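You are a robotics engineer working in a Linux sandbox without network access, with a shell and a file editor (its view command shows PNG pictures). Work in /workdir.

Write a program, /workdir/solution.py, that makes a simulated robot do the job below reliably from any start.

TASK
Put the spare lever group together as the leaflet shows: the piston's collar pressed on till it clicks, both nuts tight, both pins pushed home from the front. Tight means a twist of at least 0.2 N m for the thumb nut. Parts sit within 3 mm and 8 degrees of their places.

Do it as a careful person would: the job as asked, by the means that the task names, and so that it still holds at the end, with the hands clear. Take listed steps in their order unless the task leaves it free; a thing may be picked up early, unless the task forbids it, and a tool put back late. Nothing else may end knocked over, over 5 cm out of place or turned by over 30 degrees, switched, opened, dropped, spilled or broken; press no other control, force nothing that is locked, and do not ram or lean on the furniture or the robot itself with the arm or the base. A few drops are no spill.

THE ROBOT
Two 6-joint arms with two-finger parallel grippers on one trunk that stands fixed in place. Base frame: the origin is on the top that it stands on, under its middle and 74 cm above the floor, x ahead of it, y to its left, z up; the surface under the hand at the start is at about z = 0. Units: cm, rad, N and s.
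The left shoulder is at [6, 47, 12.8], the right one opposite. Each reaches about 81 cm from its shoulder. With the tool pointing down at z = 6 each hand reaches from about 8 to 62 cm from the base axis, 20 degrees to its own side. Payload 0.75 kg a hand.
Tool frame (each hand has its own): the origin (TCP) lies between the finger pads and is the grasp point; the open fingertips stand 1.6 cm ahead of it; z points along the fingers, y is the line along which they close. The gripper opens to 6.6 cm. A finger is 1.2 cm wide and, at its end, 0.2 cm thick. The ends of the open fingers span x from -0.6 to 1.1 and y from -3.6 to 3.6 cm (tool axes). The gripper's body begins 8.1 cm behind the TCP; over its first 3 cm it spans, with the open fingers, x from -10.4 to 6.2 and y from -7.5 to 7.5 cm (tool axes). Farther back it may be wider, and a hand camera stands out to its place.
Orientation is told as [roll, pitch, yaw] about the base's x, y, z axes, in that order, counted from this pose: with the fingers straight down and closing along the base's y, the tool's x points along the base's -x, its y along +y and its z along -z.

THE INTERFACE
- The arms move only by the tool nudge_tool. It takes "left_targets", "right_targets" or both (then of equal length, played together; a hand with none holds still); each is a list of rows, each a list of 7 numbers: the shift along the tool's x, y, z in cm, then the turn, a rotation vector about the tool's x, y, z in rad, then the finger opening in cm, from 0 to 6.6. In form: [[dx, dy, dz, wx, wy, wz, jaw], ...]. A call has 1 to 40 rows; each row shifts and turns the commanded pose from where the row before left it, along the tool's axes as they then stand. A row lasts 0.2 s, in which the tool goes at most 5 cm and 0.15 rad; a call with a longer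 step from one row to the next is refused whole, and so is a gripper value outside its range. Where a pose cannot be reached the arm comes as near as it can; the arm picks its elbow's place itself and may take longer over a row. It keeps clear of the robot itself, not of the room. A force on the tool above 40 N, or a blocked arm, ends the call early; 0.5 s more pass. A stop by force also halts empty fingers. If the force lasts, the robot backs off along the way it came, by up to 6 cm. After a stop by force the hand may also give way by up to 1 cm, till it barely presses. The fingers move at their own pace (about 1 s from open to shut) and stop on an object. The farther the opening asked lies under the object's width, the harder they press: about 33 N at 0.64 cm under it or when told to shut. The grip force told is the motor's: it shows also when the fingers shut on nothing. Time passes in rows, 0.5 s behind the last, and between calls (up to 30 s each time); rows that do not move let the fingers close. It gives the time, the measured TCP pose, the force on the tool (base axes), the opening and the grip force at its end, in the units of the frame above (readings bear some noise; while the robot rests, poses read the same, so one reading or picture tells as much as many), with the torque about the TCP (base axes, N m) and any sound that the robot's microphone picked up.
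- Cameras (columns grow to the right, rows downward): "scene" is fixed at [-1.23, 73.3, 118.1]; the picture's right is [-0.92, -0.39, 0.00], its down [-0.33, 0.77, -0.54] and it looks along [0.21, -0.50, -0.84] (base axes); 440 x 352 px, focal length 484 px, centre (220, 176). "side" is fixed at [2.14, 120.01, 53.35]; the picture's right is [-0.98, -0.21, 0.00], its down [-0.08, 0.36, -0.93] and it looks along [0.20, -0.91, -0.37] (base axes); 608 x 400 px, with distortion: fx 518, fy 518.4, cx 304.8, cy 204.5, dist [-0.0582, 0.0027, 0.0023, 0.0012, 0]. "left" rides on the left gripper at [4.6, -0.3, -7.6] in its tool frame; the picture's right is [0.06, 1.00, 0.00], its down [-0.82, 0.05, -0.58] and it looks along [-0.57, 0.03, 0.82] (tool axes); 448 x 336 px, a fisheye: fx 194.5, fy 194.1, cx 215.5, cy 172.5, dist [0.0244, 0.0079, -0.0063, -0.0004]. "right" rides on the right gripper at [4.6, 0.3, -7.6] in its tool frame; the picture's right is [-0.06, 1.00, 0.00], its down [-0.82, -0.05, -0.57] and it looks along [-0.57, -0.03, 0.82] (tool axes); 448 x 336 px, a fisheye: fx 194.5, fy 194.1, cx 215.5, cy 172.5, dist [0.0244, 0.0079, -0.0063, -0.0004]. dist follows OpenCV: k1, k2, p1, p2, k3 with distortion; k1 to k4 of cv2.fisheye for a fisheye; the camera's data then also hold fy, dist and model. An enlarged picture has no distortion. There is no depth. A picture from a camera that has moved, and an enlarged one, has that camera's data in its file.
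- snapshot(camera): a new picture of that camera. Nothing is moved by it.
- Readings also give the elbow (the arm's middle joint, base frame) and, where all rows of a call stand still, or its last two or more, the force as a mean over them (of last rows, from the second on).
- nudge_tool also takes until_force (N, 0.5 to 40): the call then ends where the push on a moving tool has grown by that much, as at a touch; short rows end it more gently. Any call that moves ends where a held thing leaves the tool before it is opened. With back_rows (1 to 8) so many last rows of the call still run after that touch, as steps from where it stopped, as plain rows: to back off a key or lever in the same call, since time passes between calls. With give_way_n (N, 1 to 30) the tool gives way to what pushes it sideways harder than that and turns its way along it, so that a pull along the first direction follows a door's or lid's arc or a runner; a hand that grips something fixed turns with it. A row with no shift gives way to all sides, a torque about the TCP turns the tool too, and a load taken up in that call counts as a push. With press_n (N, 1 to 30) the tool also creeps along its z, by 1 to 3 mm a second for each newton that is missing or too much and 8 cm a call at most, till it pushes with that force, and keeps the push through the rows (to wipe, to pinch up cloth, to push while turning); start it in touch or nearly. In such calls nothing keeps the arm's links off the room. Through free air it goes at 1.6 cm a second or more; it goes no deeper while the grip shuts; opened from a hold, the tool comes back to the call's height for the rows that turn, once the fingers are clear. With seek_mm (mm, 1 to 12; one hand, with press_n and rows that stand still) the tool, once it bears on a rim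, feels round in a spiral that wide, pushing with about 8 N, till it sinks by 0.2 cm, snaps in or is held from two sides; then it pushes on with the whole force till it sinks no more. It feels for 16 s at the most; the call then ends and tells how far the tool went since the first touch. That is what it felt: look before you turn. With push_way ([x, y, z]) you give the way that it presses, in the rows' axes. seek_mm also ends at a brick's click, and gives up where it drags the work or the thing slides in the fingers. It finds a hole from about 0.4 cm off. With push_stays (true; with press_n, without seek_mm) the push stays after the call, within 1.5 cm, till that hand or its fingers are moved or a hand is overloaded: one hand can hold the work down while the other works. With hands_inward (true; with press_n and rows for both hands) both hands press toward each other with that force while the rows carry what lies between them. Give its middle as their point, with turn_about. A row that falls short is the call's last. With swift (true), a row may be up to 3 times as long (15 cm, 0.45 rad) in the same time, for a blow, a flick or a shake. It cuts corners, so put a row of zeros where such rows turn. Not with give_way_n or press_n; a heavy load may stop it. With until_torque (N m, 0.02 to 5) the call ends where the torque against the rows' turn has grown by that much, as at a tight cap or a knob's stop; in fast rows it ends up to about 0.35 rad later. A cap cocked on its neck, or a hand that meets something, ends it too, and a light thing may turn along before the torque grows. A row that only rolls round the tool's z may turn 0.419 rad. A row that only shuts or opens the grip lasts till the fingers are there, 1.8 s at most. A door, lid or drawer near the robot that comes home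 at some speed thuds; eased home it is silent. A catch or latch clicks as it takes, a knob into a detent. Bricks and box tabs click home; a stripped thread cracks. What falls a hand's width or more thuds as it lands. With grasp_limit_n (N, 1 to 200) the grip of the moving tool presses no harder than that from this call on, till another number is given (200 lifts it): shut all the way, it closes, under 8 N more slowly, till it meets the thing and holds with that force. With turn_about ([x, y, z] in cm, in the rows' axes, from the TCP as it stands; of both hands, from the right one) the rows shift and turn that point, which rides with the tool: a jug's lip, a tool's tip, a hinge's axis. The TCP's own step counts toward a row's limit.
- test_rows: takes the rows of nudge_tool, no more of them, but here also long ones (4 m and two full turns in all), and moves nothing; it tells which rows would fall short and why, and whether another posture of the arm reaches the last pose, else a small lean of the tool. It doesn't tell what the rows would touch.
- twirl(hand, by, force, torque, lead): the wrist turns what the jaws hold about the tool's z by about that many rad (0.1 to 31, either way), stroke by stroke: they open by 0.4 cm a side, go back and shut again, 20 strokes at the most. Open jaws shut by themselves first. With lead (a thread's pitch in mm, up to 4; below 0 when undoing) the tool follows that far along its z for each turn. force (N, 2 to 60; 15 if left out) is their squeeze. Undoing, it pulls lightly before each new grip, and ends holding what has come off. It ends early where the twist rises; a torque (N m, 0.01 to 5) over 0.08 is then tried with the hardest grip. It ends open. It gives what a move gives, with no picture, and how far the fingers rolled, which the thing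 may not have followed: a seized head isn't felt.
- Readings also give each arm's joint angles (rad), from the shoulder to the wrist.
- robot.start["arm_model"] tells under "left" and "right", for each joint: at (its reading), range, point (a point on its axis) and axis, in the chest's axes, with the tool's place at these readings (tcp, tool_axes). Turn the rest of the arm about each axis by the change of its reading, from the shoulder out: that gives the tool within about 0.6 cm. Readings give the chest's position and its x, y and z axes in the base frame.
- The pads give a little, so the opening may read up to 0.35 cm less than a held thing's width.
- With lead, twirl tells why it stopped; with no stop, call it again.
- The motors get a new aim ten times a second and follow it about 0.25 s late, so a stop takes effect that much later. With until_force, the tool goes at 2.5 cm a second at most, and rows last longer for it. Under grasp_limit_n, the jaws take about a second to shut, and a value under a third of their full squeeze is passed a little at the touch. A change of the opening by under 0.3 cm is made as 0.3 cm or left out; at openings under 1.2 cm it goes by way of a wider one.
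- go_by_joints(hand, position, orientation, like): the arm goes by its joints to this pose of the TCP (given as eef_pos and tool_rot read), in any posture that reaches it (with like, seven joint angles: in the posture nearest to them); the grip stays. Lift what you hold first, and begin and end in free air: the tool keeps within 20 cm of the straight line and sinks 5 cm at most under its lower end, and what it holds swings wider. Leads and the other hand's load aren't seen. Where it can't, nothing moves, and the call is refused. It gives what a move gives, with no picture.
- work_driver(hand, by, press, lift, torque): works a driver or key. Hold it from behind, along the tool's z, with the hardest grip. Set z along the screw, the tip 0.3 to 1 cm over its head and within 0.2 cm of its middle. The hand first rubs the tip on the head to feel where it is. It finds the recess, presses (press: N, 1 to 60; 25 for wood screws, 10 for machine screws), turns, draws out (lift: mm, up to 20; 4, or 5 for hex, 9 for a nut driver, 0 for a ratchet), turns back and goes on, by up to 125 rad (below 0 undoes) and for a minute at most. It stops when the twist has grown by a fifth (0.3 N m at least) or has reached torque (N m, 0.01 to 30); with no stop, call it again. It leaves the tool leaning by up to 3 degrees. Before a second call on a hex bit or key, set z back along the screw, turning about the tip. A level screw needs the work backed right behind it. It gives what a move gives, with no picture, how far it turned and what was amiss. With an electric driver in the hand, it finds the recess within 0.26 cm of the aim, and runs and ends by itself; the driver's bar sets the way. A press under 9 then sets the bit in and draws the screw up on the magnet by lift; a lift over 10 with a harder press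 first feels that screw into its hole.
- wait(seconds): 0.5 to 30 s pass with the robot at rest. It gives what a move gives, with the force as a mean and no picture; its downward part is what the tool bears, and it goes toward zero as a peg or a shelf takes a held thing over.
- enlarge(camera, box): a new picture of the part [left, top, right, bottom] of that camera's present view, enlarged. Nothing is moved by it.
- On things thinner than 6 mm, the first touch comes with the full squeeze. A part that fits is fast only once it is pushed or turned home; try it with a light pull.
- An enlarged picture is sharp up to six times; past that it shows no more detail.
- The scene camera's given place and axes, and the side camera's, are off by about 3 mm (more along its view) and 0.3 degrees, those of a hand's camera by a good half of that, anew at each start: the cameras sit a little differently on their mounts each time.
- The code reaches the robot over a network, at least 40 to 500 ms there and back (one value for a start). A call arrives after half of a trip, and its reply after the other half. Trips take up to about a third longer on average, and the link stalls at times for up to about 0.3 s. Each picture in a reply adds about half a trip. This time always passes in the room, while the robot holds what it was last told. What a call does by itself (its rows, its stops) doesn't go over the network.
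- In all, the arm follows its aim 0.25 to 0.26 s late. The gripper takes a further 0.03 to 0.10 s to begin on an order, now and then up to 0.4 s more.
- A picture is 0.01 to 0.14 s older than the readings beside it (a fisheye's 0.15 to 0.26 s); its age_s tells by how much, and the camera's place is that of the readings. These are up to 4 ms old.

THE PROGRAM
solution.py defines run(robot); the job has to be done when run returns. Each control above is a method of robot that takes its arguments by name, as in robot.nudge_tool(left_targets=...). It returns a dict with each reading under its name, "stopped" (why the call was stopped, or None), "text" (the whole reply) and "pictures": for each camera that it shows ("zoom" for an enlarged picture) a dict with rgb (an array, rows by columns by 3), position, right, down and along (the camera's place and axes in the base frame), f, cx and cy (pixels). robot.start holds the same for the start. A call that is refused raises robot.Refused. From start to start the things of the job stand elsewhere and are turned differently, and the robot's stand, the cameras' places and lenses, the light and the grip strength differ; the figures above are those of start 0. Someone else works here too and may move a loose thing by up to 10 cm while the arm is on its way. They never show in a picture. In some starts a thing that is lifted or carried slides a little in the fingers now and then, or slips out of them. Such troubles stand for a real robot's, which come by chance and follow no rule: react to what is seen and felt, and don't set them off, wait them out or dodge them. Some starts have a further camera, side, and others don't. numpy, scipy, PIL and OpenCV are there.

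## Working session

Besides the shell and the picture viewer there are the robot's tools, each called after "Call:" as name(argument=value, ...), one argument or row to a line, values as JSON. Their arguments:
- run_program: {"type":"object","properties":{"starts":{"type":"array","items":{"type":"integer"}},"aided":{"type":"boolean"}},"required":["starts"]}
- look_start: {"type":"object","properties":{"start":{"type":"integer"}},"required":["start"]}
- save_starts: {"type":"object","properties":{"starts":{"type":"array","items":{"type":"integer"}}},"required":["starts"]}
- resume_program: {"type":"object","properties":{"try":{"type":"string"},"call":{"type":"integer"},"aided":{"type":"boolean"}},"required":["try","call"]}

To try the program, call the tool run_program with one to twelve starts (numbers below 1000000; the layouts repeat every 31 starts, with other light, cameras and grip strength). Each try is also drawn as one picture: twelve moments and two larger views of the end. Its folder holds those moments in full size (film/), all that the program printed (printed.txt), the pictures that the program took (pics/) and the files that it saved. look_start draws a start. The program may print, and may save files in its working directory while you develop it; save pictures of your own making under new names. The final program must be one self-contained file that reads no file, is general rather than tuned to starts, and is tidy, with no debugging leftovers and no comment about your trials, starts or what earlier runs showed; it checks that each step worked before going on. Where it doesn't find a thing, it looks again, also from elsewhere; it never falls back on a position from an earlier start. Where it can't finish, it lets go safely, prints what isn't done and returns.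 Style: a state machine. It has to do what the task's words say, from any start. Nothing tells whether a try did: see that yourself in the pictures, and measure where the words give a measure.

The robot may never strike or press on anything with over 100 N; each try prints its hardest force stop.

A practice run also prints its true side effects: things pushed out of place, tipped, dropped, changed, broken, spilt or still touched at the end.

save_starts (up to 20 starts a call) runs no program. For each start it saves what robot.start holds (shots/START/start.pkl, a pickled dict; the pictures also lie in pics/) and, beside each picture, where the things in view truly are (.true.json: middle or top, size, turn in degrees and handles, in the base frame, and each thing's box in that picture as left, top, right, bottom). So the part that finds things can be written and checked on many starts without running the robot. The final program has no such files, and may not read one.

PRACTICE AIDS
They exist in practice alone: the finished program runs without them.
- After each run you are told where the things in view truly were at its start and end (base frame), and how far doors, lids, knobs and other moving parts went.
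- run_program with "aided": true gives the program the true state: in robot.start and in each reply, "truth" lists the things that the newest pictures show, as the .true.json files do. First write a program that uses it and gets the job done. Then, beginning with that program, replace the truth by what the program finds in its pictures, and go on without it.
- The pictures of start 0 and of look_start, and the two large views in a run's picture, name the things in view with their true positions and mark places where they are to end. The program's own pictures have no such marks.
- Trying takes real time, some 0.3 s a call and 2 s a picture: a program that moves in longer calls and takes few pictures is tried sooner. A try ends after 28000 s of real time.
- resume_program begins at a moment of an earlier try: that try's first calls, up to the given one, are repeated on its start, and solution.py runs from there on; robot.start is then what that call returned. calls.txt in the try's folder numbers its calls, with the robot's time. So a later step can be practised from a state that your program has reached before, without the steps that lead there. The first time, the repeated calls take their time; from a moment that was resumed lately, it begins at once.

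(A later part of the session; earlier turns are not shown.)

```bash
cd /workdir && cat src/h_moves.py src/i_cell.py src/j_hands.py
```

```text
# ---------------------------------------------------------------- planning to move a part

class Place:
    """Where a part is to rest: a pose on `holder`, or on the table if there is none.

    The part comes along `axis` from `back` cm away and is let go `drop` cm before it is there.
    `gates` are the distances on that way at which it meets an opening.
    """

    def __init__(self, holder, pose, back, drop=0.05, gates=(), axis=UP):
        self.holder, self.pose, self.back, self.drop, self.gates, self.axis = holder, pose, back, drop, gates, axis

    def way(self):
        return self.holder.world()[:3, :3] @ self.axis if self.holder else self.axis

    def world(self, distance=0.0):
        return shift(*self.way() * distance) @ (self.holder.world() @ self.pose if self.holder else self.pose)


class Move:
    """An arm and a grip for a part, with how the arm stands to take it and to leave it."""

    def __init__(self, arm, grip, place, take, leave):
        self.arm, self.grip, self.place, self.take, self.leave = arm, grip, place, take, leave
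        self.cost = grip.cost + take.cost + leave.cost


def wide_for(grip):
    return min(grip.width + 1.4, JAW_MAX)


def loose_for(grip):
    return min(grip.width + 0.7, JAW_MAX)


def way_off(kind, pose, grip, holder=None):
    """The straight way by which a part is taken up; the open fingers come by it too."""
    if kind is PIN and holder:
        return -2.8 * pose[:3, 2]
    ends = carry(pose @ grip.pose, PINCH)[2]
    return UP * max(1.0, carry(pose, kind.points)[:, 2].max() - ends + 0.7)


def stand_to_take(arm, kind, pose, grip, room, holder=None, limit=9.0):
    return best_stand(arm, pose, kind, grip, way_off(kind, pose, grip, holder), wide_for(grip), room, True, limit)


def stand_to_leave(arm, kind, place, grip, room, limit=9.0):
    back = place.way() * (place.back - place.drop)
    return best_stand(arm, place.world(place.drop), kind, grip, back, loose_for(grip), room, True, limit)


def best_move(kind, pose, holder, place, rooms, limit=9.0):
    """The best way for one of the arms in `rooms` to bring a part from `pose` to its place; None if there is none."""
    best = None
    for grip in sorted(grips_for(kind), key=lambda g: g.cost):
        for arm, room in rooms.items():
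            left = (best.cost if best else limit) - grip.cost
            leave = left > 0 and stand_to_leave(arm, kind, place, grip, room, left)
            take = leave and stand_to_take(arm, kind, pose, grip, room, holder, left - leave.cost)
            if take:
                best = Move(arm, grip, place, take, leave)
    return best


def free_spots(kind, room, toward):
    """Places on the table with room round them, the roomiest and nearest to `toward` first."""
    lying = {PIN: shift(z=0.69) @ ALONG_X, LEVER: shift(z=0.8) @ frame(rot_y(-0.02))}.get(kind, np.eye(4))
    yaws = np.arange(8) * math.pi / 4 if kind in (PIN, LEVER) else np.arange(4) * math.pi / 4 if kind.symmetry else [0.0]
    above = Room([], table=False)
    above.back, above.size, above.clutter = room.back, room.size, room.clutter
    rated = []
    for x, y, yaw in itertools.product(np.arange(8, 48, 2.5), np.arange(-30, 31, 2.5), yaws):
        pose = flat(x, y, 0, yaw) @ lying
        free = above.distance(carry(pose, kind.points[::4]), 6.0).min()
        if free > 2.0:
            rated.append((0.08 * norm(pose[:2, 3] - toward) + 0.25 * (6.0 - free) ** 1.5, pose))
    return [Place(None, pose, 1.5) for _, pose in sorted(rated, key=lambda r: r[0])]


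def first_move(thing, place, rooms):
    """The move that brings a thing to its place, or else to a spot on the table from which that can be done."""
    kind, pose = thing.kind, thing.world()
    best = best_move(kind, pose, thing.holder, place, rooms)
    cost = best.cost if best else math.inf
    if cost < 4.0:
        return best
    spots = free_spots(kind, next(iter(rooms.values())), np.array([18.0, 0.0]))
    tried = []
    for spot in spots:
        if len(tried) >= (4 if cost < math.inf else 24):
            break
        if all(norm(gap(spot.pose, other) * (1, 1, 1, 8, 8, 8)) > 6 for other in tried):
            tried.append(spot.pose)
            first = best_move(kind, pose, thing.holder, spot, rooms, min(9.0, cost - 2.5))
            second = first and best_move(kind, spot.pose, None, place, rooms, min(9.0, cost - 2.5 - first.cost))
            if second:
                best, cost = first, first.cost + second.cost + 2.5
    return best


# ---------------------------------------------------------------- the robot and its table

class Trouble(Exception):
    """A step did not go as meant."""


class Cell:
    """The robot with what is known of the things before it: moving, looking and gripping."""

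    def __init__(self, robot):
        self.robot, self.belief = robot, Belief()
        self.arms = [Arm(name, robot.start, self.belief) for name in ("left", "right")]
        self.fixed_cameras = [Camera(self.belief, name, data) for name, data in robot.start["pictures"].items()
                              if name not in ("left", "right")]
        self.things, self.clutter, self.heard = [], None, ""

    def add(self, kind, pose, cov, holder=None):
        self.things.append(Thing(self.belief, kind, pose, cov, holder))
        return self.things[-1]

    def other(self, arm):
        return self.arms[arm is self.arms[0]]

    def room(self, arm, without=(), alone=False):
        """All that the arm has to keep clear of; `alone` takes the other arm to be out of the way."""
        solids = [column(4.7, 0, 6), column(3.3, 6, 24)]
        for each in self.arms:
            base = shift(*each.shoulder[:2])
            solids += [column(10.5, 0, 0.9, at=base), column(6.5, 0, 8, at=base), column(5, 8, 18, at=base)]
        solids += [s for t in self.things if not (t in without or t.lost or t is arm.held) for s in t.solids()]
        return Room(solids + ([] if alone else self.other(arm).solids()), self.clutter)

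    # moving

    def note(self, reply):
        for arm in self.arms:
            arm.read(reply)
        self.heard += " ".join(line for line in reply["text"].lower().splitlines() if "sound" in line or "heard" in line)
        return reply

    def play(self, arm, rows, **options):
        for first in range(0, len(rows), 40):
            reply = self.note(self.robot.nudge_tool(
                **{arm.name + "_targets": [row + [arm.jaw] for row in rows[first:first + 40]]}, **options))
            if reply["stopped"]:
                arm.forget_aim()
                raise Trouble(f"the {arm.name} arm stopped: {reply['stopped']}")

    def drive(self, arm, postures, speed, free=True):
        """Move through postures at `speed` cm a row."""
        before = arm.q
        self.play(arm, arm.rows_through(postures, speed) + [[0.0] * 6])
        moved = arm.q - before if len(postures) == 1 else postures[-1] - postures[-2]
        arm.book(moved, free and len(postures) == 1 and np.abs(moved).max() < 0.25)
        self.belief.loosen(arm, np.eye(6) * 1e-6 * min(1.0, np.abs(arm.q - before).max() / 0.5 + 0.01))

    def load_of(self, arm):
        return carry(arm.held.pose, arm.held.kind.points) if arm.held else NO_LOAD

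    def travel(self, arm, goal):
        """Go to a posture in free air."""
        postures = route(arm, goal, max(arm.width, arm.jaw), self.room(arm), self.load_of(arm))
        if postures is None:
            raise Trouble(f"no free way for the {arm.name} arm")
        if len(postures) > 1:
            self.drive(arm, postures[:-1], 3.2)
        if postures:
            self.drive(arm, postures[-1:], 2.5)

    def miss(self, arm, goal, point, way):
        """How far `point` (in the tool's frame) is off its goal across and along `way`, and the turn that is left."""
        here = arm.world()
        off = carry(goal, point) - carry(here, point)
        return norm(off - way * (off @ way)), float(off @ way), norm(gap(here, goal)[3:])

    def step(self, arm, goal, point, way, along, speed, free):
        q = arm.reach(goal, 0.1)
        if q is None:
            raise Trouble(f"out of the {arm.name} arm's reach")
        if np.abs(q - arm.q).max() < 0.05:
            q = arm.step_toward(goal, point, way, along)
        self.drive(arm, [q], speed, free)

    def settle(self, arm, goal, point=PINCH, way=-UP, tolerance=0.08, slack=0.2, tries=5, speed=0.6):
        """Correct the tool's pose till `point` is within `tolerance` of its goal, and within `slack` along `way`."""
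        for _ in range(tries):
            across, along, turn = self.miss(arm, goal, point, way)
            if across < tolerance and abs(along) < slack and turn < 0.012 + 0.05 * tolerance:
                break
            self.step(arm, goal, point, way, 0.6 * slack, speed, True)

    def ease(self, arm, goal, step, point=PINCH, stall=0.8):
        """Go straight to a pose in corrected steps; gives up when the shortfalls add up to `stall`, and tells what is left."""
        first, last = arm.world() @ shift(*point), goal @ shift(*point)
        line = last[:3, 3] - first[:3, 3]
        way, count = unit(line), max(1, int(math.ceil(norm(line) / step - 0.2)))
        lag = 0.0
        for done in range(1, count + 3):
            pose = blend(first, last, min(1.0, done / count)) @ shift(*-np.array(point))
            wanted = self.miss(arm, pose, point, way)[1]
            self.step(arm, pose, point, way, 0.07, step / 2, False)
            short = self.miss(arm, pose, point, way)[1]
            lag = lag + short if short > max(0.12, 0.6 * wanted) else 0.0
            if lag > stall or done >= count and short < 0.12:
                break
        return self.miss(arm, goal, point, way)[1]

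    def set_jaw(self, arm, width, rows=1, **options):
        arm.jaw = float(np.clip(width, 0, JAW_MAX))
        self.play(arm, [[0.0] * 6] * rows, **options)

    # looking

    def picture(self, camera, points=None, least=60):
        """A new picture; enlarged round these points, if there are any."""
        if points is None:
            picture = Picture(self.robot.snapshot(camera=camera.name)["pictures"][camera.name])
        else:
            lens = camera.lens
            uv = lens.project(carry(inv(camera.world()), points))
            low, high = uv.min(0) - 8, uv.max(0) + 8
            grow = np.maximum(least - (high - low), 0) / 2
            limits = ((lens.centre - (130, 170), lens.centre + (130, 110)) if lens.lens == "fisheye"
                      else ((0, 0), (lens.width, lens.height)))
            low = np.clip(low - grow, np.maximum(limits[0], 0), np.subtract(limits[1], least))
            high = np.clip(high + grow, low + least, limits[1])
            reply = self.robot.enlarge(camera=camera.name, box=[int(v) for v in (*low, *high)])
            picture = Picture(reply["pictures"]["zoom"])
        if camera.holder:
            camera.holder.read_pose(picture.pose @ inv(camera.told))
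        return picture

    def blockers(self, camera, thing):
        """What may hide a part of this thing from the camera, in the camera's axes."""
        back = inv(camera.world())
        found = []
        if camera.holder:
            found.append((inv(camera.pose), finger_body(camera.holder.width)))
        aim = carry(back, thing.middle())
        for other in self.things:
            spot = carry(back, other.middle())
            apart = math.acos(np.clip(unit(aim) @ unit(spot), -1, 1))
            sizes = sum(math.asin(min(1.0, t.kind.radius / norm(p))) for t, p in ((thing, aim), (other, spot)))
            if other is not thing and not other.lost and apart < sizes + 0.05:
                found.append((back @ other.world(), other.kind.body))
        return found

    def measure(self, picture, camera, thing, least=0.42):
        """Fit a thing to the picture near where it is believed to be, and learn from that; None if it isn't there."""
        expected = self.belief.expect(camera, thing, thing.kind.radius)
        fit = locate(picture, thing.kind.body, *expected[:2], self.blockers(camera, thing))
        if fit is None or fit.count < 20 or fit.score < least:
            return None
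        off = gap(expected[0], fit.pose)
        if off @ np.linalg.solve(expected[1], off) > 40:
            return None
        self.belief.learn(expected, fit)
        return fit

    def measure_fingers(self, arm):
        """Learn how the camera sits on the hand from where it sees the fingertips."""
        tips = carry(arm.world(), [(x, y * (arm.width / 2 + 1.5), z) for x, z in ((-1.5, 0), (1.5, 1.6)) for y in (1, -1)])
        picture = self.picture(arm.camera, tips)
        expected = self.belief.expect(arm.camera, arm.fingers, 4.0)
        fit = locate(picture, finger_body(arm.width), *expected[:2])
        if fit and fit.score > 0.55:
            self.belief.learn(expected, fit)


# ---------------------------------------------------------------- taking, carrying and setting down

SOFT_GRIP_N = 5.0
HEAD_TOP = np.array([(x, y, z) for x, z in ((-5.6, 15.8), (3.5, 9.1), (-3.5, 9.1)) for y in (-1, 1)] + [
    (0, y, z) for y in (-5.8, 5.8) for z in (9.1, 11.5)])


class Hands(Cell):
    """The cell with the skills that all parts need."""

    def rooms(self, thing):
        return {arm: self.room(arm, [thing], alone=True) for arm in self.arms}

    def park(self, arm):
        rest = arm_angles(arm.shoulder, frame(DOWNWARD, (22, arm.shoulder[1], 32)))
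        if np.abs(arm.q - rest).max() > 0.1:
            self.travel(arm, rest)

    def look(self, arm, things, points=None):
        """Measure things in one picture from the hand; gives a fit or None for each."""
        if points is None:
            points = np.vstack([carry(t.world(), HEAD_TOP) if t.kind is HEAD else t.points() for t in things])
        picture = self.picture(arm.camera, points)
        return [self.measure(picture, arm.camera, thing) for thing in things]

    def look_at_load(self, arm, others=(), points=None):
        """See how the part lies in the fingers now, with other things in the same picture."""
        self.belief.loosen(arm.held, np.diag([0.06, 0.01, 0.06, 0.004, 0.015, 0.004]) ** 2)
        fits = self.look(arm, [arm.held, *others], points)
        if fits[0] is None:
            self.belief.loosen(arm.held, np.diag([0.4, 0.03, 0.4, 0.02, 0.15, 0.03]) ** 2)
            fits[0] = self.look(arm, [arm.held])[0]
        if fits[0] is None:
            raise Trouble(f"the {arm.held.kind.name} is not seen in the hand")
        return fits[1:]

    def follow(self, arm, way, speed=1.2):
        if way:
            self.drive(arm, way, speed)

    def take(self, thing, move):
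        """Come down on a part, looking at it twice, grip it and lift it into free air."""
        arm, grip, kind = move.arm, move.grip, thing.kind
        room = self.room(arm, [thing], alone=True)

        def tool():
            return thing.world() @ move.take.turn @ grip.pose

        def back():
            return way_off(kind, thing.world(), grip, thing.holder)

        self.park(self.other(arm))
        self.set_jaw(arm, wide_for(grip))
        way = way_out(arm, tool(), back(), arm.jaw, room, rise=4.0) or move.take.way
        self.travel(arm, way[-1])
        for closer in (True, False):
            self.belief.loosen(thing, spread(0.1, 0.0, 0.0, 0.01 * bool(kind.symmetry)))
            if self.look(arm, [thing])[0] is None:
                raise Trouble(f"the {kind.name} is not where it was")
            if closer:
                self.settle(arm, shift(*back()) @ tool(), tolerance=0.3, slack=0.5, tries=2, speed=1.2)
        self.settle(arm, shift(*back()) @ tool(), way=-unit(back()), tolerance=0.12, slack=0.4)
        if self.ease(arm, tool(), 0.9) > 0.35:
            raise Trouble(f"the fingers met something beside the {kind.name}")
        self.settle(arm, tool(), tolerance=0.12, slack=0.12, tries=2)
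        out = back()
        self.set_jaw(arm, 0.0, grasp_limit_n=SOFT_GRIP_N if kind is SEAL else 200)
        if not -0.6 < arm.width - grip.width < 0.3:
            raise Trouble(f"the grip on the {kind.name} is {arm.width:.2f} cm wide")
        pose = inv(arm.world()) @ thing.world()
        pose[1, 3] = inv(grip.pose)[1, 3]
        thing.put(pose, np.diag([0.12, 0.04, 0.12, 0.015, 0.04, 0.02]) ** 2, arm)
        arm.held, arm.grip_width = thing, arm.width
        way = way_out(arm, arm.world(), out, arm.width, room, self.load_of(arm))
        if way is None:
            raise Trouble(f"no way to lift the {kind.name}")
        self.follow(arm, way[1:], 0.8)
        self.look_at_load(arm)

    def let_go(self, arm, place, turn, cov):
        """Open the fingers a little, and draw the hand back into free air."""
        thing = arm.held
        self.set_jaw(arm, arm.grip_width + 0.8, rows=3, grasp_limit_n=200)
        arm.held = None
        thing.put(place.pose @ turn, cov, place.holder)
        self.withdraw(arm, place.way(), [thing])

    def withdraw(self, arm, axis, near):
        """Back off along an axis till the fingers are past the things that they are `near`, then go up."""
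        ends = carry(arm.world(), PINCH)
        past = max(float(((t.points() - ends) @ axis).max()) for t in near) + 0.6
        room = self.room(arm, near)
        for distance in (past, 1.5, 0.5):
            way = way_out(arm, arm.world(), axis * max(0.5, min(distance, past)), arm.width, room, rise=2.0)
            if way:
                return self.follow(arm, way[1:], 1.0)
        raise Trouble(f"no way out for the {arm.name} hand")

    def bring(self, arm, place, guides=(), offset=None):
        """Carry the held part to the start of its way in, and through each gate; gives the turn that it has there."""
        thing, kind = arm.held, arm.held.kind
        stand = stand_to_leave(arm, kind, place, Grip(inv(thing.pose), arm.width, 0), self.room(arm, alone=True), 30.0)
        if stand is None:
            raise Trouble(f"the {kind.name} cannot be brought to its place in this grip")
        self.park(self.other(arm))
        self.travel(arm, stand.way[-1])

        def tool(distance):
            aside = offset(distance) if offset else np.zeros(3)
            return shift(*aside) @ place.world(distance) @ stand.turn @ inv(thing.pose)

        def lead():
            return carry(thing.pose, LEADS.get(kind, (0, 0, 0)))

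        self.look_at_load(arm, guides)
        self.settle(arm, tool(place.back), lead(), -place.way(), tolerance=0.25, slack=0.3, tries=2, speed=1.0)
        for gate in place.gates:
            if self.miss(arm, tool(gate + 0.5), lead(), -place.way())[1] > 0.6:
                self.ease(arm, tool(gate + 0.5), 1.0, lead())
            self.look_at_load(arm, guides)
            self.settle(arm, tool(gate + 0.4), lead(), -place.way())
            if self.ease(arm, tool(max(gate - 0.6, place.drop)), 0.35, lead()) > 0.3:
                raise Trouble(f"the {kind.name} does not go in")
        if self.ease(arm, tool(place.drop), 0.8, lead()) > 0.3:
            raise Trouble(f"the {kind.name} stops short")
        return stand.turn


LEADS = {PIN: (0, 0, 2.5), LEVER: (POST_X / 2, 0, -0.8)}
```

```bash
cd /workdir && cat dev/harness.py dev/x1.py dev/build.py dev/off.py dev/lay.py /tmp/fr2.py; ls runs shots pics | head -80
```

```text
import pickle, time, os, sys, traceback, functools
from PIL import Image
np.set_printoptions(suppress=True,linewidth=200,precision=2)
class G: n=0; log=None; truth={}; t=0; depth=0; cpu=0; pics=0; t0=time.time(); last=None; calls=[]
def say(*a):
    if G.log is None: G.log=open('log.txt','w')
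    print(f'{G.n:4d} {G.t:6.1f}',' '*G.depth,*a,file=G.log,flush=True)
NAMES={'spare group head':HEAD,'parts board':BOARD,'cylinder liner':LINER,'piston':PISTON,'piston seal':SEAL,'spacer ring':SPACER,'piston collar':COLLAR,'cylinder cover':COVER,'thumb nut':NUT,'hand lever':LEVER,'cross pin':PIN}
CENTRE={HEAD:(4,0,7.9),BOARD:(0,0,2.41),LINER:(0,0,3.2),PISTON:(0,0,6.4),SEAL:(0,0,.4),SPACER:(0,0,.4),COLLAR:(0,0,.8),COVER:(0,0,.5),NUT:(0,0,.8),LEVER:(5.42,0,0),PIN:(0,0,.45)}
def all_truths(robot):
    import glob,json
    T=truth_list(robot.start); c=[t['centre'] for t in T if t['name']=='spare group head']
    for i in range(31):
        S=list({(t['name'],tuple(t['centre'])):t for f in glob.glob(f'/workdir/shots/{i}/pics/*.true.json') for t in json.load(open(f))['things']}.values())
        if c and any(t['centre']==c[0] for t in S): return S
    return T
def truth_list(r):
    t=r.get('truth')
    if isinstance(t,dict): t=t.get('things',[])
    return t or []
def true_pose(t):
    k=NAMES[t['name']]; M=flat(*t['centre'],math.radians(t['yaw']))
    if k is PIN: M=M@ALONG_Y
    return M@shift(*-np.array(CENTRE[k]))
def versus(thing):
    c=carry(thing.world(),CENTRE[thing.kind]); ts=[t for t in truth_list(G.last or {}) if NAMES.get(t['name']) is thing.kind]
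    if not ts: return ''
    t=min(ts,key=lambda t:norm(c-t['centre']))
    return f"err {c-t['centre']} tilt {math.degrees(tilt_of(thing.world())):.1f}/{t['tilt']} yaw {math.degrees(yaw_of(thing.world())):.1f}/{t['yaw']}"
class Tap:
    def __init__(s,robot): s.r=robot; s.start=robot.start; s.Refused=robot.Refused
    def __getattr__(s,name):
        f=getattr(s.r,name)
        def call(**k):
            r=f(**k); G.n+=1; G.t=r.get('t',G.t)
            if truth_list(r): G.last=r
            G.calls.append((G.n,name,k,{a:b for a,b in r.items() if a not in('pictures','text')}))
            if name in('enlarge','snapshot'): return r
            h=k.get('hand') or ('left' if 'left_targets' in k else 'right')
            rows=k.get(h+'_targets',[]); o={a:b for a,b in k.items() if 'targets' not in a}
            extra=[l for l in r['text'].splitlines() if not l.startswith(('t:','left','right','chest','truth'))]
            if h+'_eef_pos' in r: say('.',name[:5],h[0],len(rows),o or '','pos',np.array(r[h+'_eef_pos']),'F',np.array(r[h+'_wrist_force']),'M',np.array(r[h+'_moment']),'w',r[h+'_width'],r[h+'_finger_force'],str(extra)[:400] if extra else '')
            else: say('.',name,r['text'][:400])
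            if name not in ('nudge_tool','wait'): say('   ',{a:b for a,b in r.items() if not a.startswith(('left','right','chest','truth','text','pictures'))})
            return r
        return call
    def __reduce__(s): return (str,('robot',))
def draw(pic,body,pose,blockers,im=None,col=(0,255,255)):
    im=pic.rgb.copy() if im is None else im
    p,t,_=edge_samples(pic,body,pose,blockers,5,1500)
    if len(p):
        uv,n,_=project_edges(pic,pose,p,t); sure=match_edges(pic,uv,n,1.0)[2]
        for (u,v),k in zip(uv,sure): cv2.circle(im,(int(round(u*16)),int(round(v*16))),10,col if k>0.4 else (255,0,255),-1,cv2.LINE_AA,4)
    return im
def short(a):
    if isinstance(a,(Arm,Camera,Kind)): return a.name
    if isinstance(a,Thing): return a.kind.name
    if isinstance(a,(float,np.floating)): return f'{a:.2f}'
    if isinstance(a,(int,str,bool)): return str(a)
    return '_'
def traced(cls,*names):
    for name in names:
        if not hasattr(cls,name): continue
        def make(f,name):
            def g(self,*a,**k):
                say(name+'('+','.join(map(short,a))+')'); G.depth+=1
                try: r=f(self,*a,**k)
                finally: G.depth-=1
                if isinstance(r,(float,bool,str)): say(' ->',short(r))
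                return r
            return g
        setattr(cls,name,make(getattr(cls,name),name))
_locate=locate
def locate(*a,**k):
    G.fit=_locate(*a,**k); return G.fit
_measure=Cell.measure
def measure(self,pic,cam,thing,*a,**k):
    t0=time.process_time(); before=thing.world(); rel=self.belief.expect(cam,thing,thing.kind.radius); bl=self.blockers(cam,thing); G.fit=None
    fit=_measure(self,pic,cam,thing,*a,**k); f=fit or G.fit; sd=np.sqrt(np.diag(rel[1]))
    if f:
        off=gap(rel[0],f.pose)
        say('  see',thing.kind.name,'OK' if fit else 'REJECTED',f'score {f.score:.2f} n {f.count} chi {off@np.linalg.solve(rel[1],off):.1f} off',off[:3],np.degrees(off[3:]).round(1),f'sd {sd[:3].max():.2f}',versus(thing),f'cpu {time.process_time()-t0:.1f}')
    else: say('  see',thing.kind.name,'NONE')
    if DEV.get('draw',1):
        pic.over=draw(pic,thing.kind.body,f.pose if f else rel[0],bl,getattr(pic,'over',None),(0,255,255) if fit else (255,255,0))
        Image.fromarray(pic.over).save(f'v{G.n:04d}.jpg',quality=88)
    return fit
Cell.measure=measure
_settle=Cell.settle
def settle(self,arm,goal,point=PINCH,way=-UP,*a,**k):
    r=_settle(self,arm,goal,point,way,*a,**k); m=self.miss(arm,goal,point,way)
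    say(f'  settled across {m[0]:.2f} along {m[1]:.2f} turn {math.degrees(m[2]):.1f} band',np.degrees(arm.band)); return r
Cell.settle=settle
traced(Cell,'travel','ease')
traced(Hands,'take','bring','let_go','park','withdraw')
def checkpoint(obj,name):
    import types; m=sys.modules.setdefault(__name__,types.ModuleType(__name__)); m.__dict__.update(globals())
    pickle.dump((G.n,obj),open(f'ck_{name}.pkl','wb')); say('CHECKPOINT',name,G.n)
Kind.__reduce__=lambda k:(kind_named,(k.name,))
def kind_named(name): return next(k for k in NAMES.values() if k.name==name)
class Loader(pickle.Unpickler):
    def find_class(s,m,n): return globals()[n] if n in globals() and not m.startswith(('numpy','builtins')) else super().find_class(m,n)
def restore(path,tap):
    G.n,obj=Loader(open(path,'rb')).load(); return obj
def aided_things(cell,truths):
    out={}
    for t in truths:
        k=NAMES.get(t['name'])
        if k and not any(norm(carry(x.world(),CENTRE[k])-t['centre'])<1 for x in out.get(k,[])):
            cov=spread(0.15,0.02,0.003,0.02 if k.symmetry else 0.001) if k is not PIN else spread(.1,.1,.02,.02)
            out.setdefault(k,[]).append(cell.add(k,true_pose(t),cov))
    if BOARD not in out: out[BOARD]=[cell.add(BOARD,out[COVER][0].pose@inv(ON_BOARD[0][1]),spread(.2,.02,.003,.02))]
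    return out
class BoxClutter:
    def __init__(s,truths):
        S=[]
        for t in truths:
            if t['name'] in NAMES: continue
            M=flat(*t['centre'],math.radians(t['yaw'])); x,y,z=np.array(t['size'])/2
            if 'leaflet' in t['name']: S.append(block(-x,x,-y+2,y,-z,z,at=M))
            else: S.append(block(-x,x,-y,y,-z,z,at=M))
        s.room=Room(S,table=False)
    def distance(s,p): return s.room.distance(p,10.)

_mf=Cell.measure_fingers
def measure_fingers(self,arm):
    G.fit=None; _mf(self,arm); f=G.fit
    say('  fingers',arm.name,f and f'score {f.score:.2f}','mount',gap(arm.camera.told,arm.camera.pose)*(1,1,1,57,57,57),'sd',np.sqrt(np.diag(self.belief.cov)[arm.camera.slot])[:3])
    if f and DEV.get('draw',1): Image.fromarray(draw(G.pic,finger_body(arm.width),f.pose,[])).save(f'v{G.n:04d}.jpg',quality=88)
Cell.measure_fingers=measure_fingers
_picture=Cell.picture
def picture(self,*a,**k):
    G.pic=_picture(self,*a,**k); return G.pic
Cell.picture=picture
def finish():
    pickle.dump(G.calls,open('calls.pkl','wb'))
    print('calls',G.n,'t',G.t,'real',round(time.time()-G.t0),'cpu',round(time.process_time()))
def seats(head):
    return [(LINER,Place(head,shift(z=3.0),6.7,1.25,[6.12])),(PISTON,Place(head,shift(z=3.0),7.0,0.05,[6.4])),
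      (SEAL,Place(head,shift(z=3.8),12.6,5.5,[12.0,5.6])),(SPACER,Place(head,shift(z=4.6),11.8,4.7,[11.2,4.8])),(SEAL,Place(head,shift(z=5.4),11.0,3.9,[10.4,4.0])),
      (COLLAR,Place(head,shift(z=6.2),10.2,2.4,[9.6,3.2]))]
def run(robot):
    tap=Tap(robot)
    try:
        cell=Hands(tap); T=all_truths(robot); G.last=robot.start
        W=aided_things(cell,T); cell.clutter=BoxClutter(T)
        head=W[HEAD][0]
        for arm in cell.arms:
            for w in (6.6,3,1.2):
                cell.set_jaw(arm,w,rows=4); cell.measure_fingers(arm)
            cell.set_jaw(arm,6.6,rows=4)
            for t in [head,W[BOARD][0]]+W[LINER]+W[COVER]:
                if arm.camera.lens.shows(arm.camera.lens.project(carry(inv(arm.camera.world()),t.middle())),60): cell.look(arm,[t])
            say(arm.name,np.degrees(arm.offsets))
        for i,(kind,place) in enumerate(seats(head)[:DEV.get('steps',6)]):
            thing=W[kind].pop(0)
            while True:
                t0=time.process_time(); move=first_move(thing,place,cell.rooms(thing))
                say('PLAN',kind.name,move.arm.name,f'cost {move.cost:.2f} grip {move.grip.cost:.2f} direct {move.place is place} cpu {time.process_time()-t0:.1f}')
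                cell.take(thing,move)
                guides=[head]+([piston] if i>1 else []) if move.place is place else []
                turn=cell.bring(move.arm,move.place,guides)
                cell.let_go(move.arm,move.place,turn,spread(.04,.3,.01,.02))
                cell.look(move.arm,guides+[thing])
                if move.place is place: break
            if kind is PISTON: piston=thing
            try: checkpoint((cell,W),str(i))
            except Exception as e: say('ck failed',e)
    except Exception:
        say(traceback.format_exc()); print(traceback.format_exc()[-600:])
    finish()
"""python3 dev/build.py [experiment.py] [KEY=value ...]: builds solution.py; with no arguments the clean one."""
import sys,glob
src=''.join(open(f).read().rstrip('\n')+'\n\n\n' for f in sorted(glob.glob('/workdir/src/*.py'))).rstrip('\n')+'\n'
args=sys.argv[1:]
if args:
    opts={a.split('=')[0]:eval(a.split('=',1)[1]) for a in args if '=' in a}
    src+='\nDEV = '+repr(opts)+'\n'+open('/workdir/dev/harness.py').read()
    for a in args:
        if a.endswith('.py'): src+='\n'+open('/workdir/dev/'+a).read()
open('/workdir/solution.py','w').write(src)
compile(src,'solution.py','exec'); print(len(src.splitlines()),'lines')
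"""Offline planning on saved starts."""
import sys,glob,json,pickle,time
src=''.join(open(f).read()+'\n\n' for f in sorted(glob.glob('/workdir/src/*.py')))
DEV={'draw':0}
exec(compile(src,'src','exec')); exec(open('/workdir/dev/harness.py').read())
G.log=open('/tmp/off.log','w')
class Fake:
    def __init__(s,i): s.start=pickle.load(open(f'/workdir/shots/{i}/start.pkl','rb'))
def truths(i):
    return list({(t['name'],tuple(t['centre'])):t for f in glob.glob(f'/workdir/shots/{i}/pics/*.true.json') for t in json.load(open(f))['things']}.values())
from tools import *
import kin0 as K
def layout(i):
    W={}
    for f in glob.glob(f'/workdir/shots/{i}/pics/*.true.json'):
        for t in json.load(open(f))['things']:
            W.setdefault(t['name'],{})[tuple(t['centre'])]=t
    return {k:list(v.values()) for k,v in W.items()}
if __name__=='__main__':
  def slack(h,p):
    w=np.array(p)+[0,0,19.97]-K.SH[h]; return math.sqrt(max(60.3**2-w[2]**2,0))-math.hypot(w[0],w[1])
  names=set()
  for i in range(31):
    W=layout(i); names|=set(W)
    H=truthpose(W['spare group head'][0])@shift(-4)
    s=f"{i:2d} bore {H[0,3]:5.1f} {H[1,3]:5.1f} yaw {math.degrees(yaw_of(H)):5.0f} "
    for h in K.SH:
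        s+=f"| {h[0]} bore24 {slack(h,carry(H,[0,0,24])):5.1f} bore17 {slack(h,carry(H,[0,0,17])):5.1f} st {slack(h,carry(H,[0,4.6,14])):5.1f} {slack(h,carry(H,[0,-4.6,14])):5.1f} "
    B=W.get('parts board',W['cylinder cover'])[0]
    s+=f"| B {B['centre'][0]:.0f} {B['centre'][1]:.0f} {B['yaw']:.0f} |"
    for n in ('cylinder liner','piston','piston seal','spacer ring','piston collar'):
        for t in W.get(n,[]): s+=' '+''.join(h[0] for h in K.SH if slack(h,t['centre'][:2]+[t['size'][2]+4])>0)+'.'
    print(s)
  print(names)
import sys
exec(open('/tmp/fr.py').read().split("if __name__")[0])
T=track(sys.argv[1],int(sys.argv[2]),sys.argv[3])
for a,b in zip(T,T[1:]):
    if int(sys.argv[4])<=b[0]<=int(sys.argv[5]): print(b[0],'dcmd',np.degrees(b[2]-a[2]),'dq',np.degrees(b[3]-a[3]),'e',np.degrees(b[2]-b[3]))
pics:

runs:
003_start0
004_start16
005_start16
006_start10
007_start10
007_start16
007_start3
008_start16
009_start0
010_start0
010_start5
010_start9
011_start0
011_start9
012_start0
012_start9

shots:
0
1
10
11
12
13
14
15
16
17
18
19
2
20
21
22
23
24
25
26
27
28
29
3
30
4
5
6
7
8
9
```

View /workdir/start0/pics/000_scene.png

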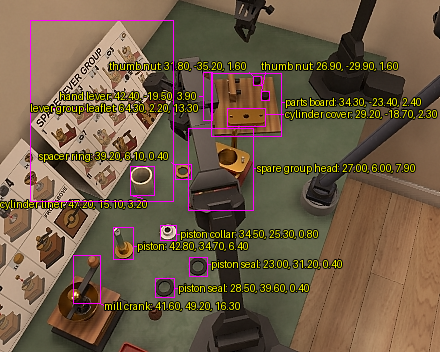

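```bash
cd /workdir && ls runs/003_start0 runs/003_start0/pics runs/004_start16/pics | head -120; ls /tmp/*.png /tmp/*.jpg 2>/dev/null | head -80; cat /tmp/fr.py
```

```text
runs/003_start0:
board_right.png
board_scene.png
calls.txt
film
film.png
head_side.png
leaf_left.png
leaf_left_a.png
leaf_left_b.png
leaf_left_c.png
leaf_left_d.png
leaf_scene.png
leaf_side.png
pics
printed.txt
solution.py

runs/003_start0/pics:
000_left.json
000_left.png
000_right.json
000_right.png
000_scene.json
000_scene.png
000_side.json
000_side.png
001_zoom.json
001_zoom.png
002_zoom.json
002_zoom.png
003_zoom.json
003_zoom.png
004_zoom.json
004_zoom.png
005_zoom.json
005_zoom.png
006_zoom.json
006_zoom.png
007_zoom.json
007_zoom.png
008_zoom.json
008_zoom.png
009_zoom.json
009_zoom.png
010_zoom.json
010_zoom.png

runs/004_start16/pics:
000_left.json
000_left.png
000_right.json
000_right.png
000_scene.json
000_scene.png
000_side.json
000_side.png
009_zoom.json
009_zoom.png
011_zoom.json
011_zoom.png
013_zoom.json
013_zoom.png
014_zoom.json
014_zoom.png
018_zoom.json
018_zoom.png
020_zoom.json
020_zoom.png
023_zoom.json
023_zoom.png
024_zoom.json
024_zoom.png
/tmp/leaf4.png
/tmp/leaf_left.png
/tmp/leaf_scene.png
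/tmp/leaf_side.png
/tmp/m.png
/tmp/m1.png
/tmp/m2.png
/tmp/scenes0.png
/tmp/scenes1.png
/tmp/scenes2.png
exec(open('/workdir/dev/off.py').read())
def track(run,s,h='left'):
    cell=Cell(Fake(s)); arm=cell.arms[h=='right']; C=arm.pose_at(arm.reading); out=[]
    for n,name,k,r in pickle.load(open(f'/workdir/runs/{run}_start{s}/calls.pkl','rb')):
        if h+'_targets' not in k: continue
        for row in k[h+'_targets']: C=C@frame(rot(row[3:6]),row[:3])
        arm.read(r); out.append((n,r['t'],arm_angles(arm.shoulder,C),arm.reading.copy(),np.array(r[h+'_wrist_force'])))
    return out
if __name__=='__main__':
  for s in (0,9):
    T=track('010',s)
    for a,b in zip(T[14:],T[15:]): print(b[0],'dcmd',np.degrees(b[2]-a[2]),'dq',np.degrees(b[3]-a[3]),'e',np.degrees(b[2]-b[3]))
```

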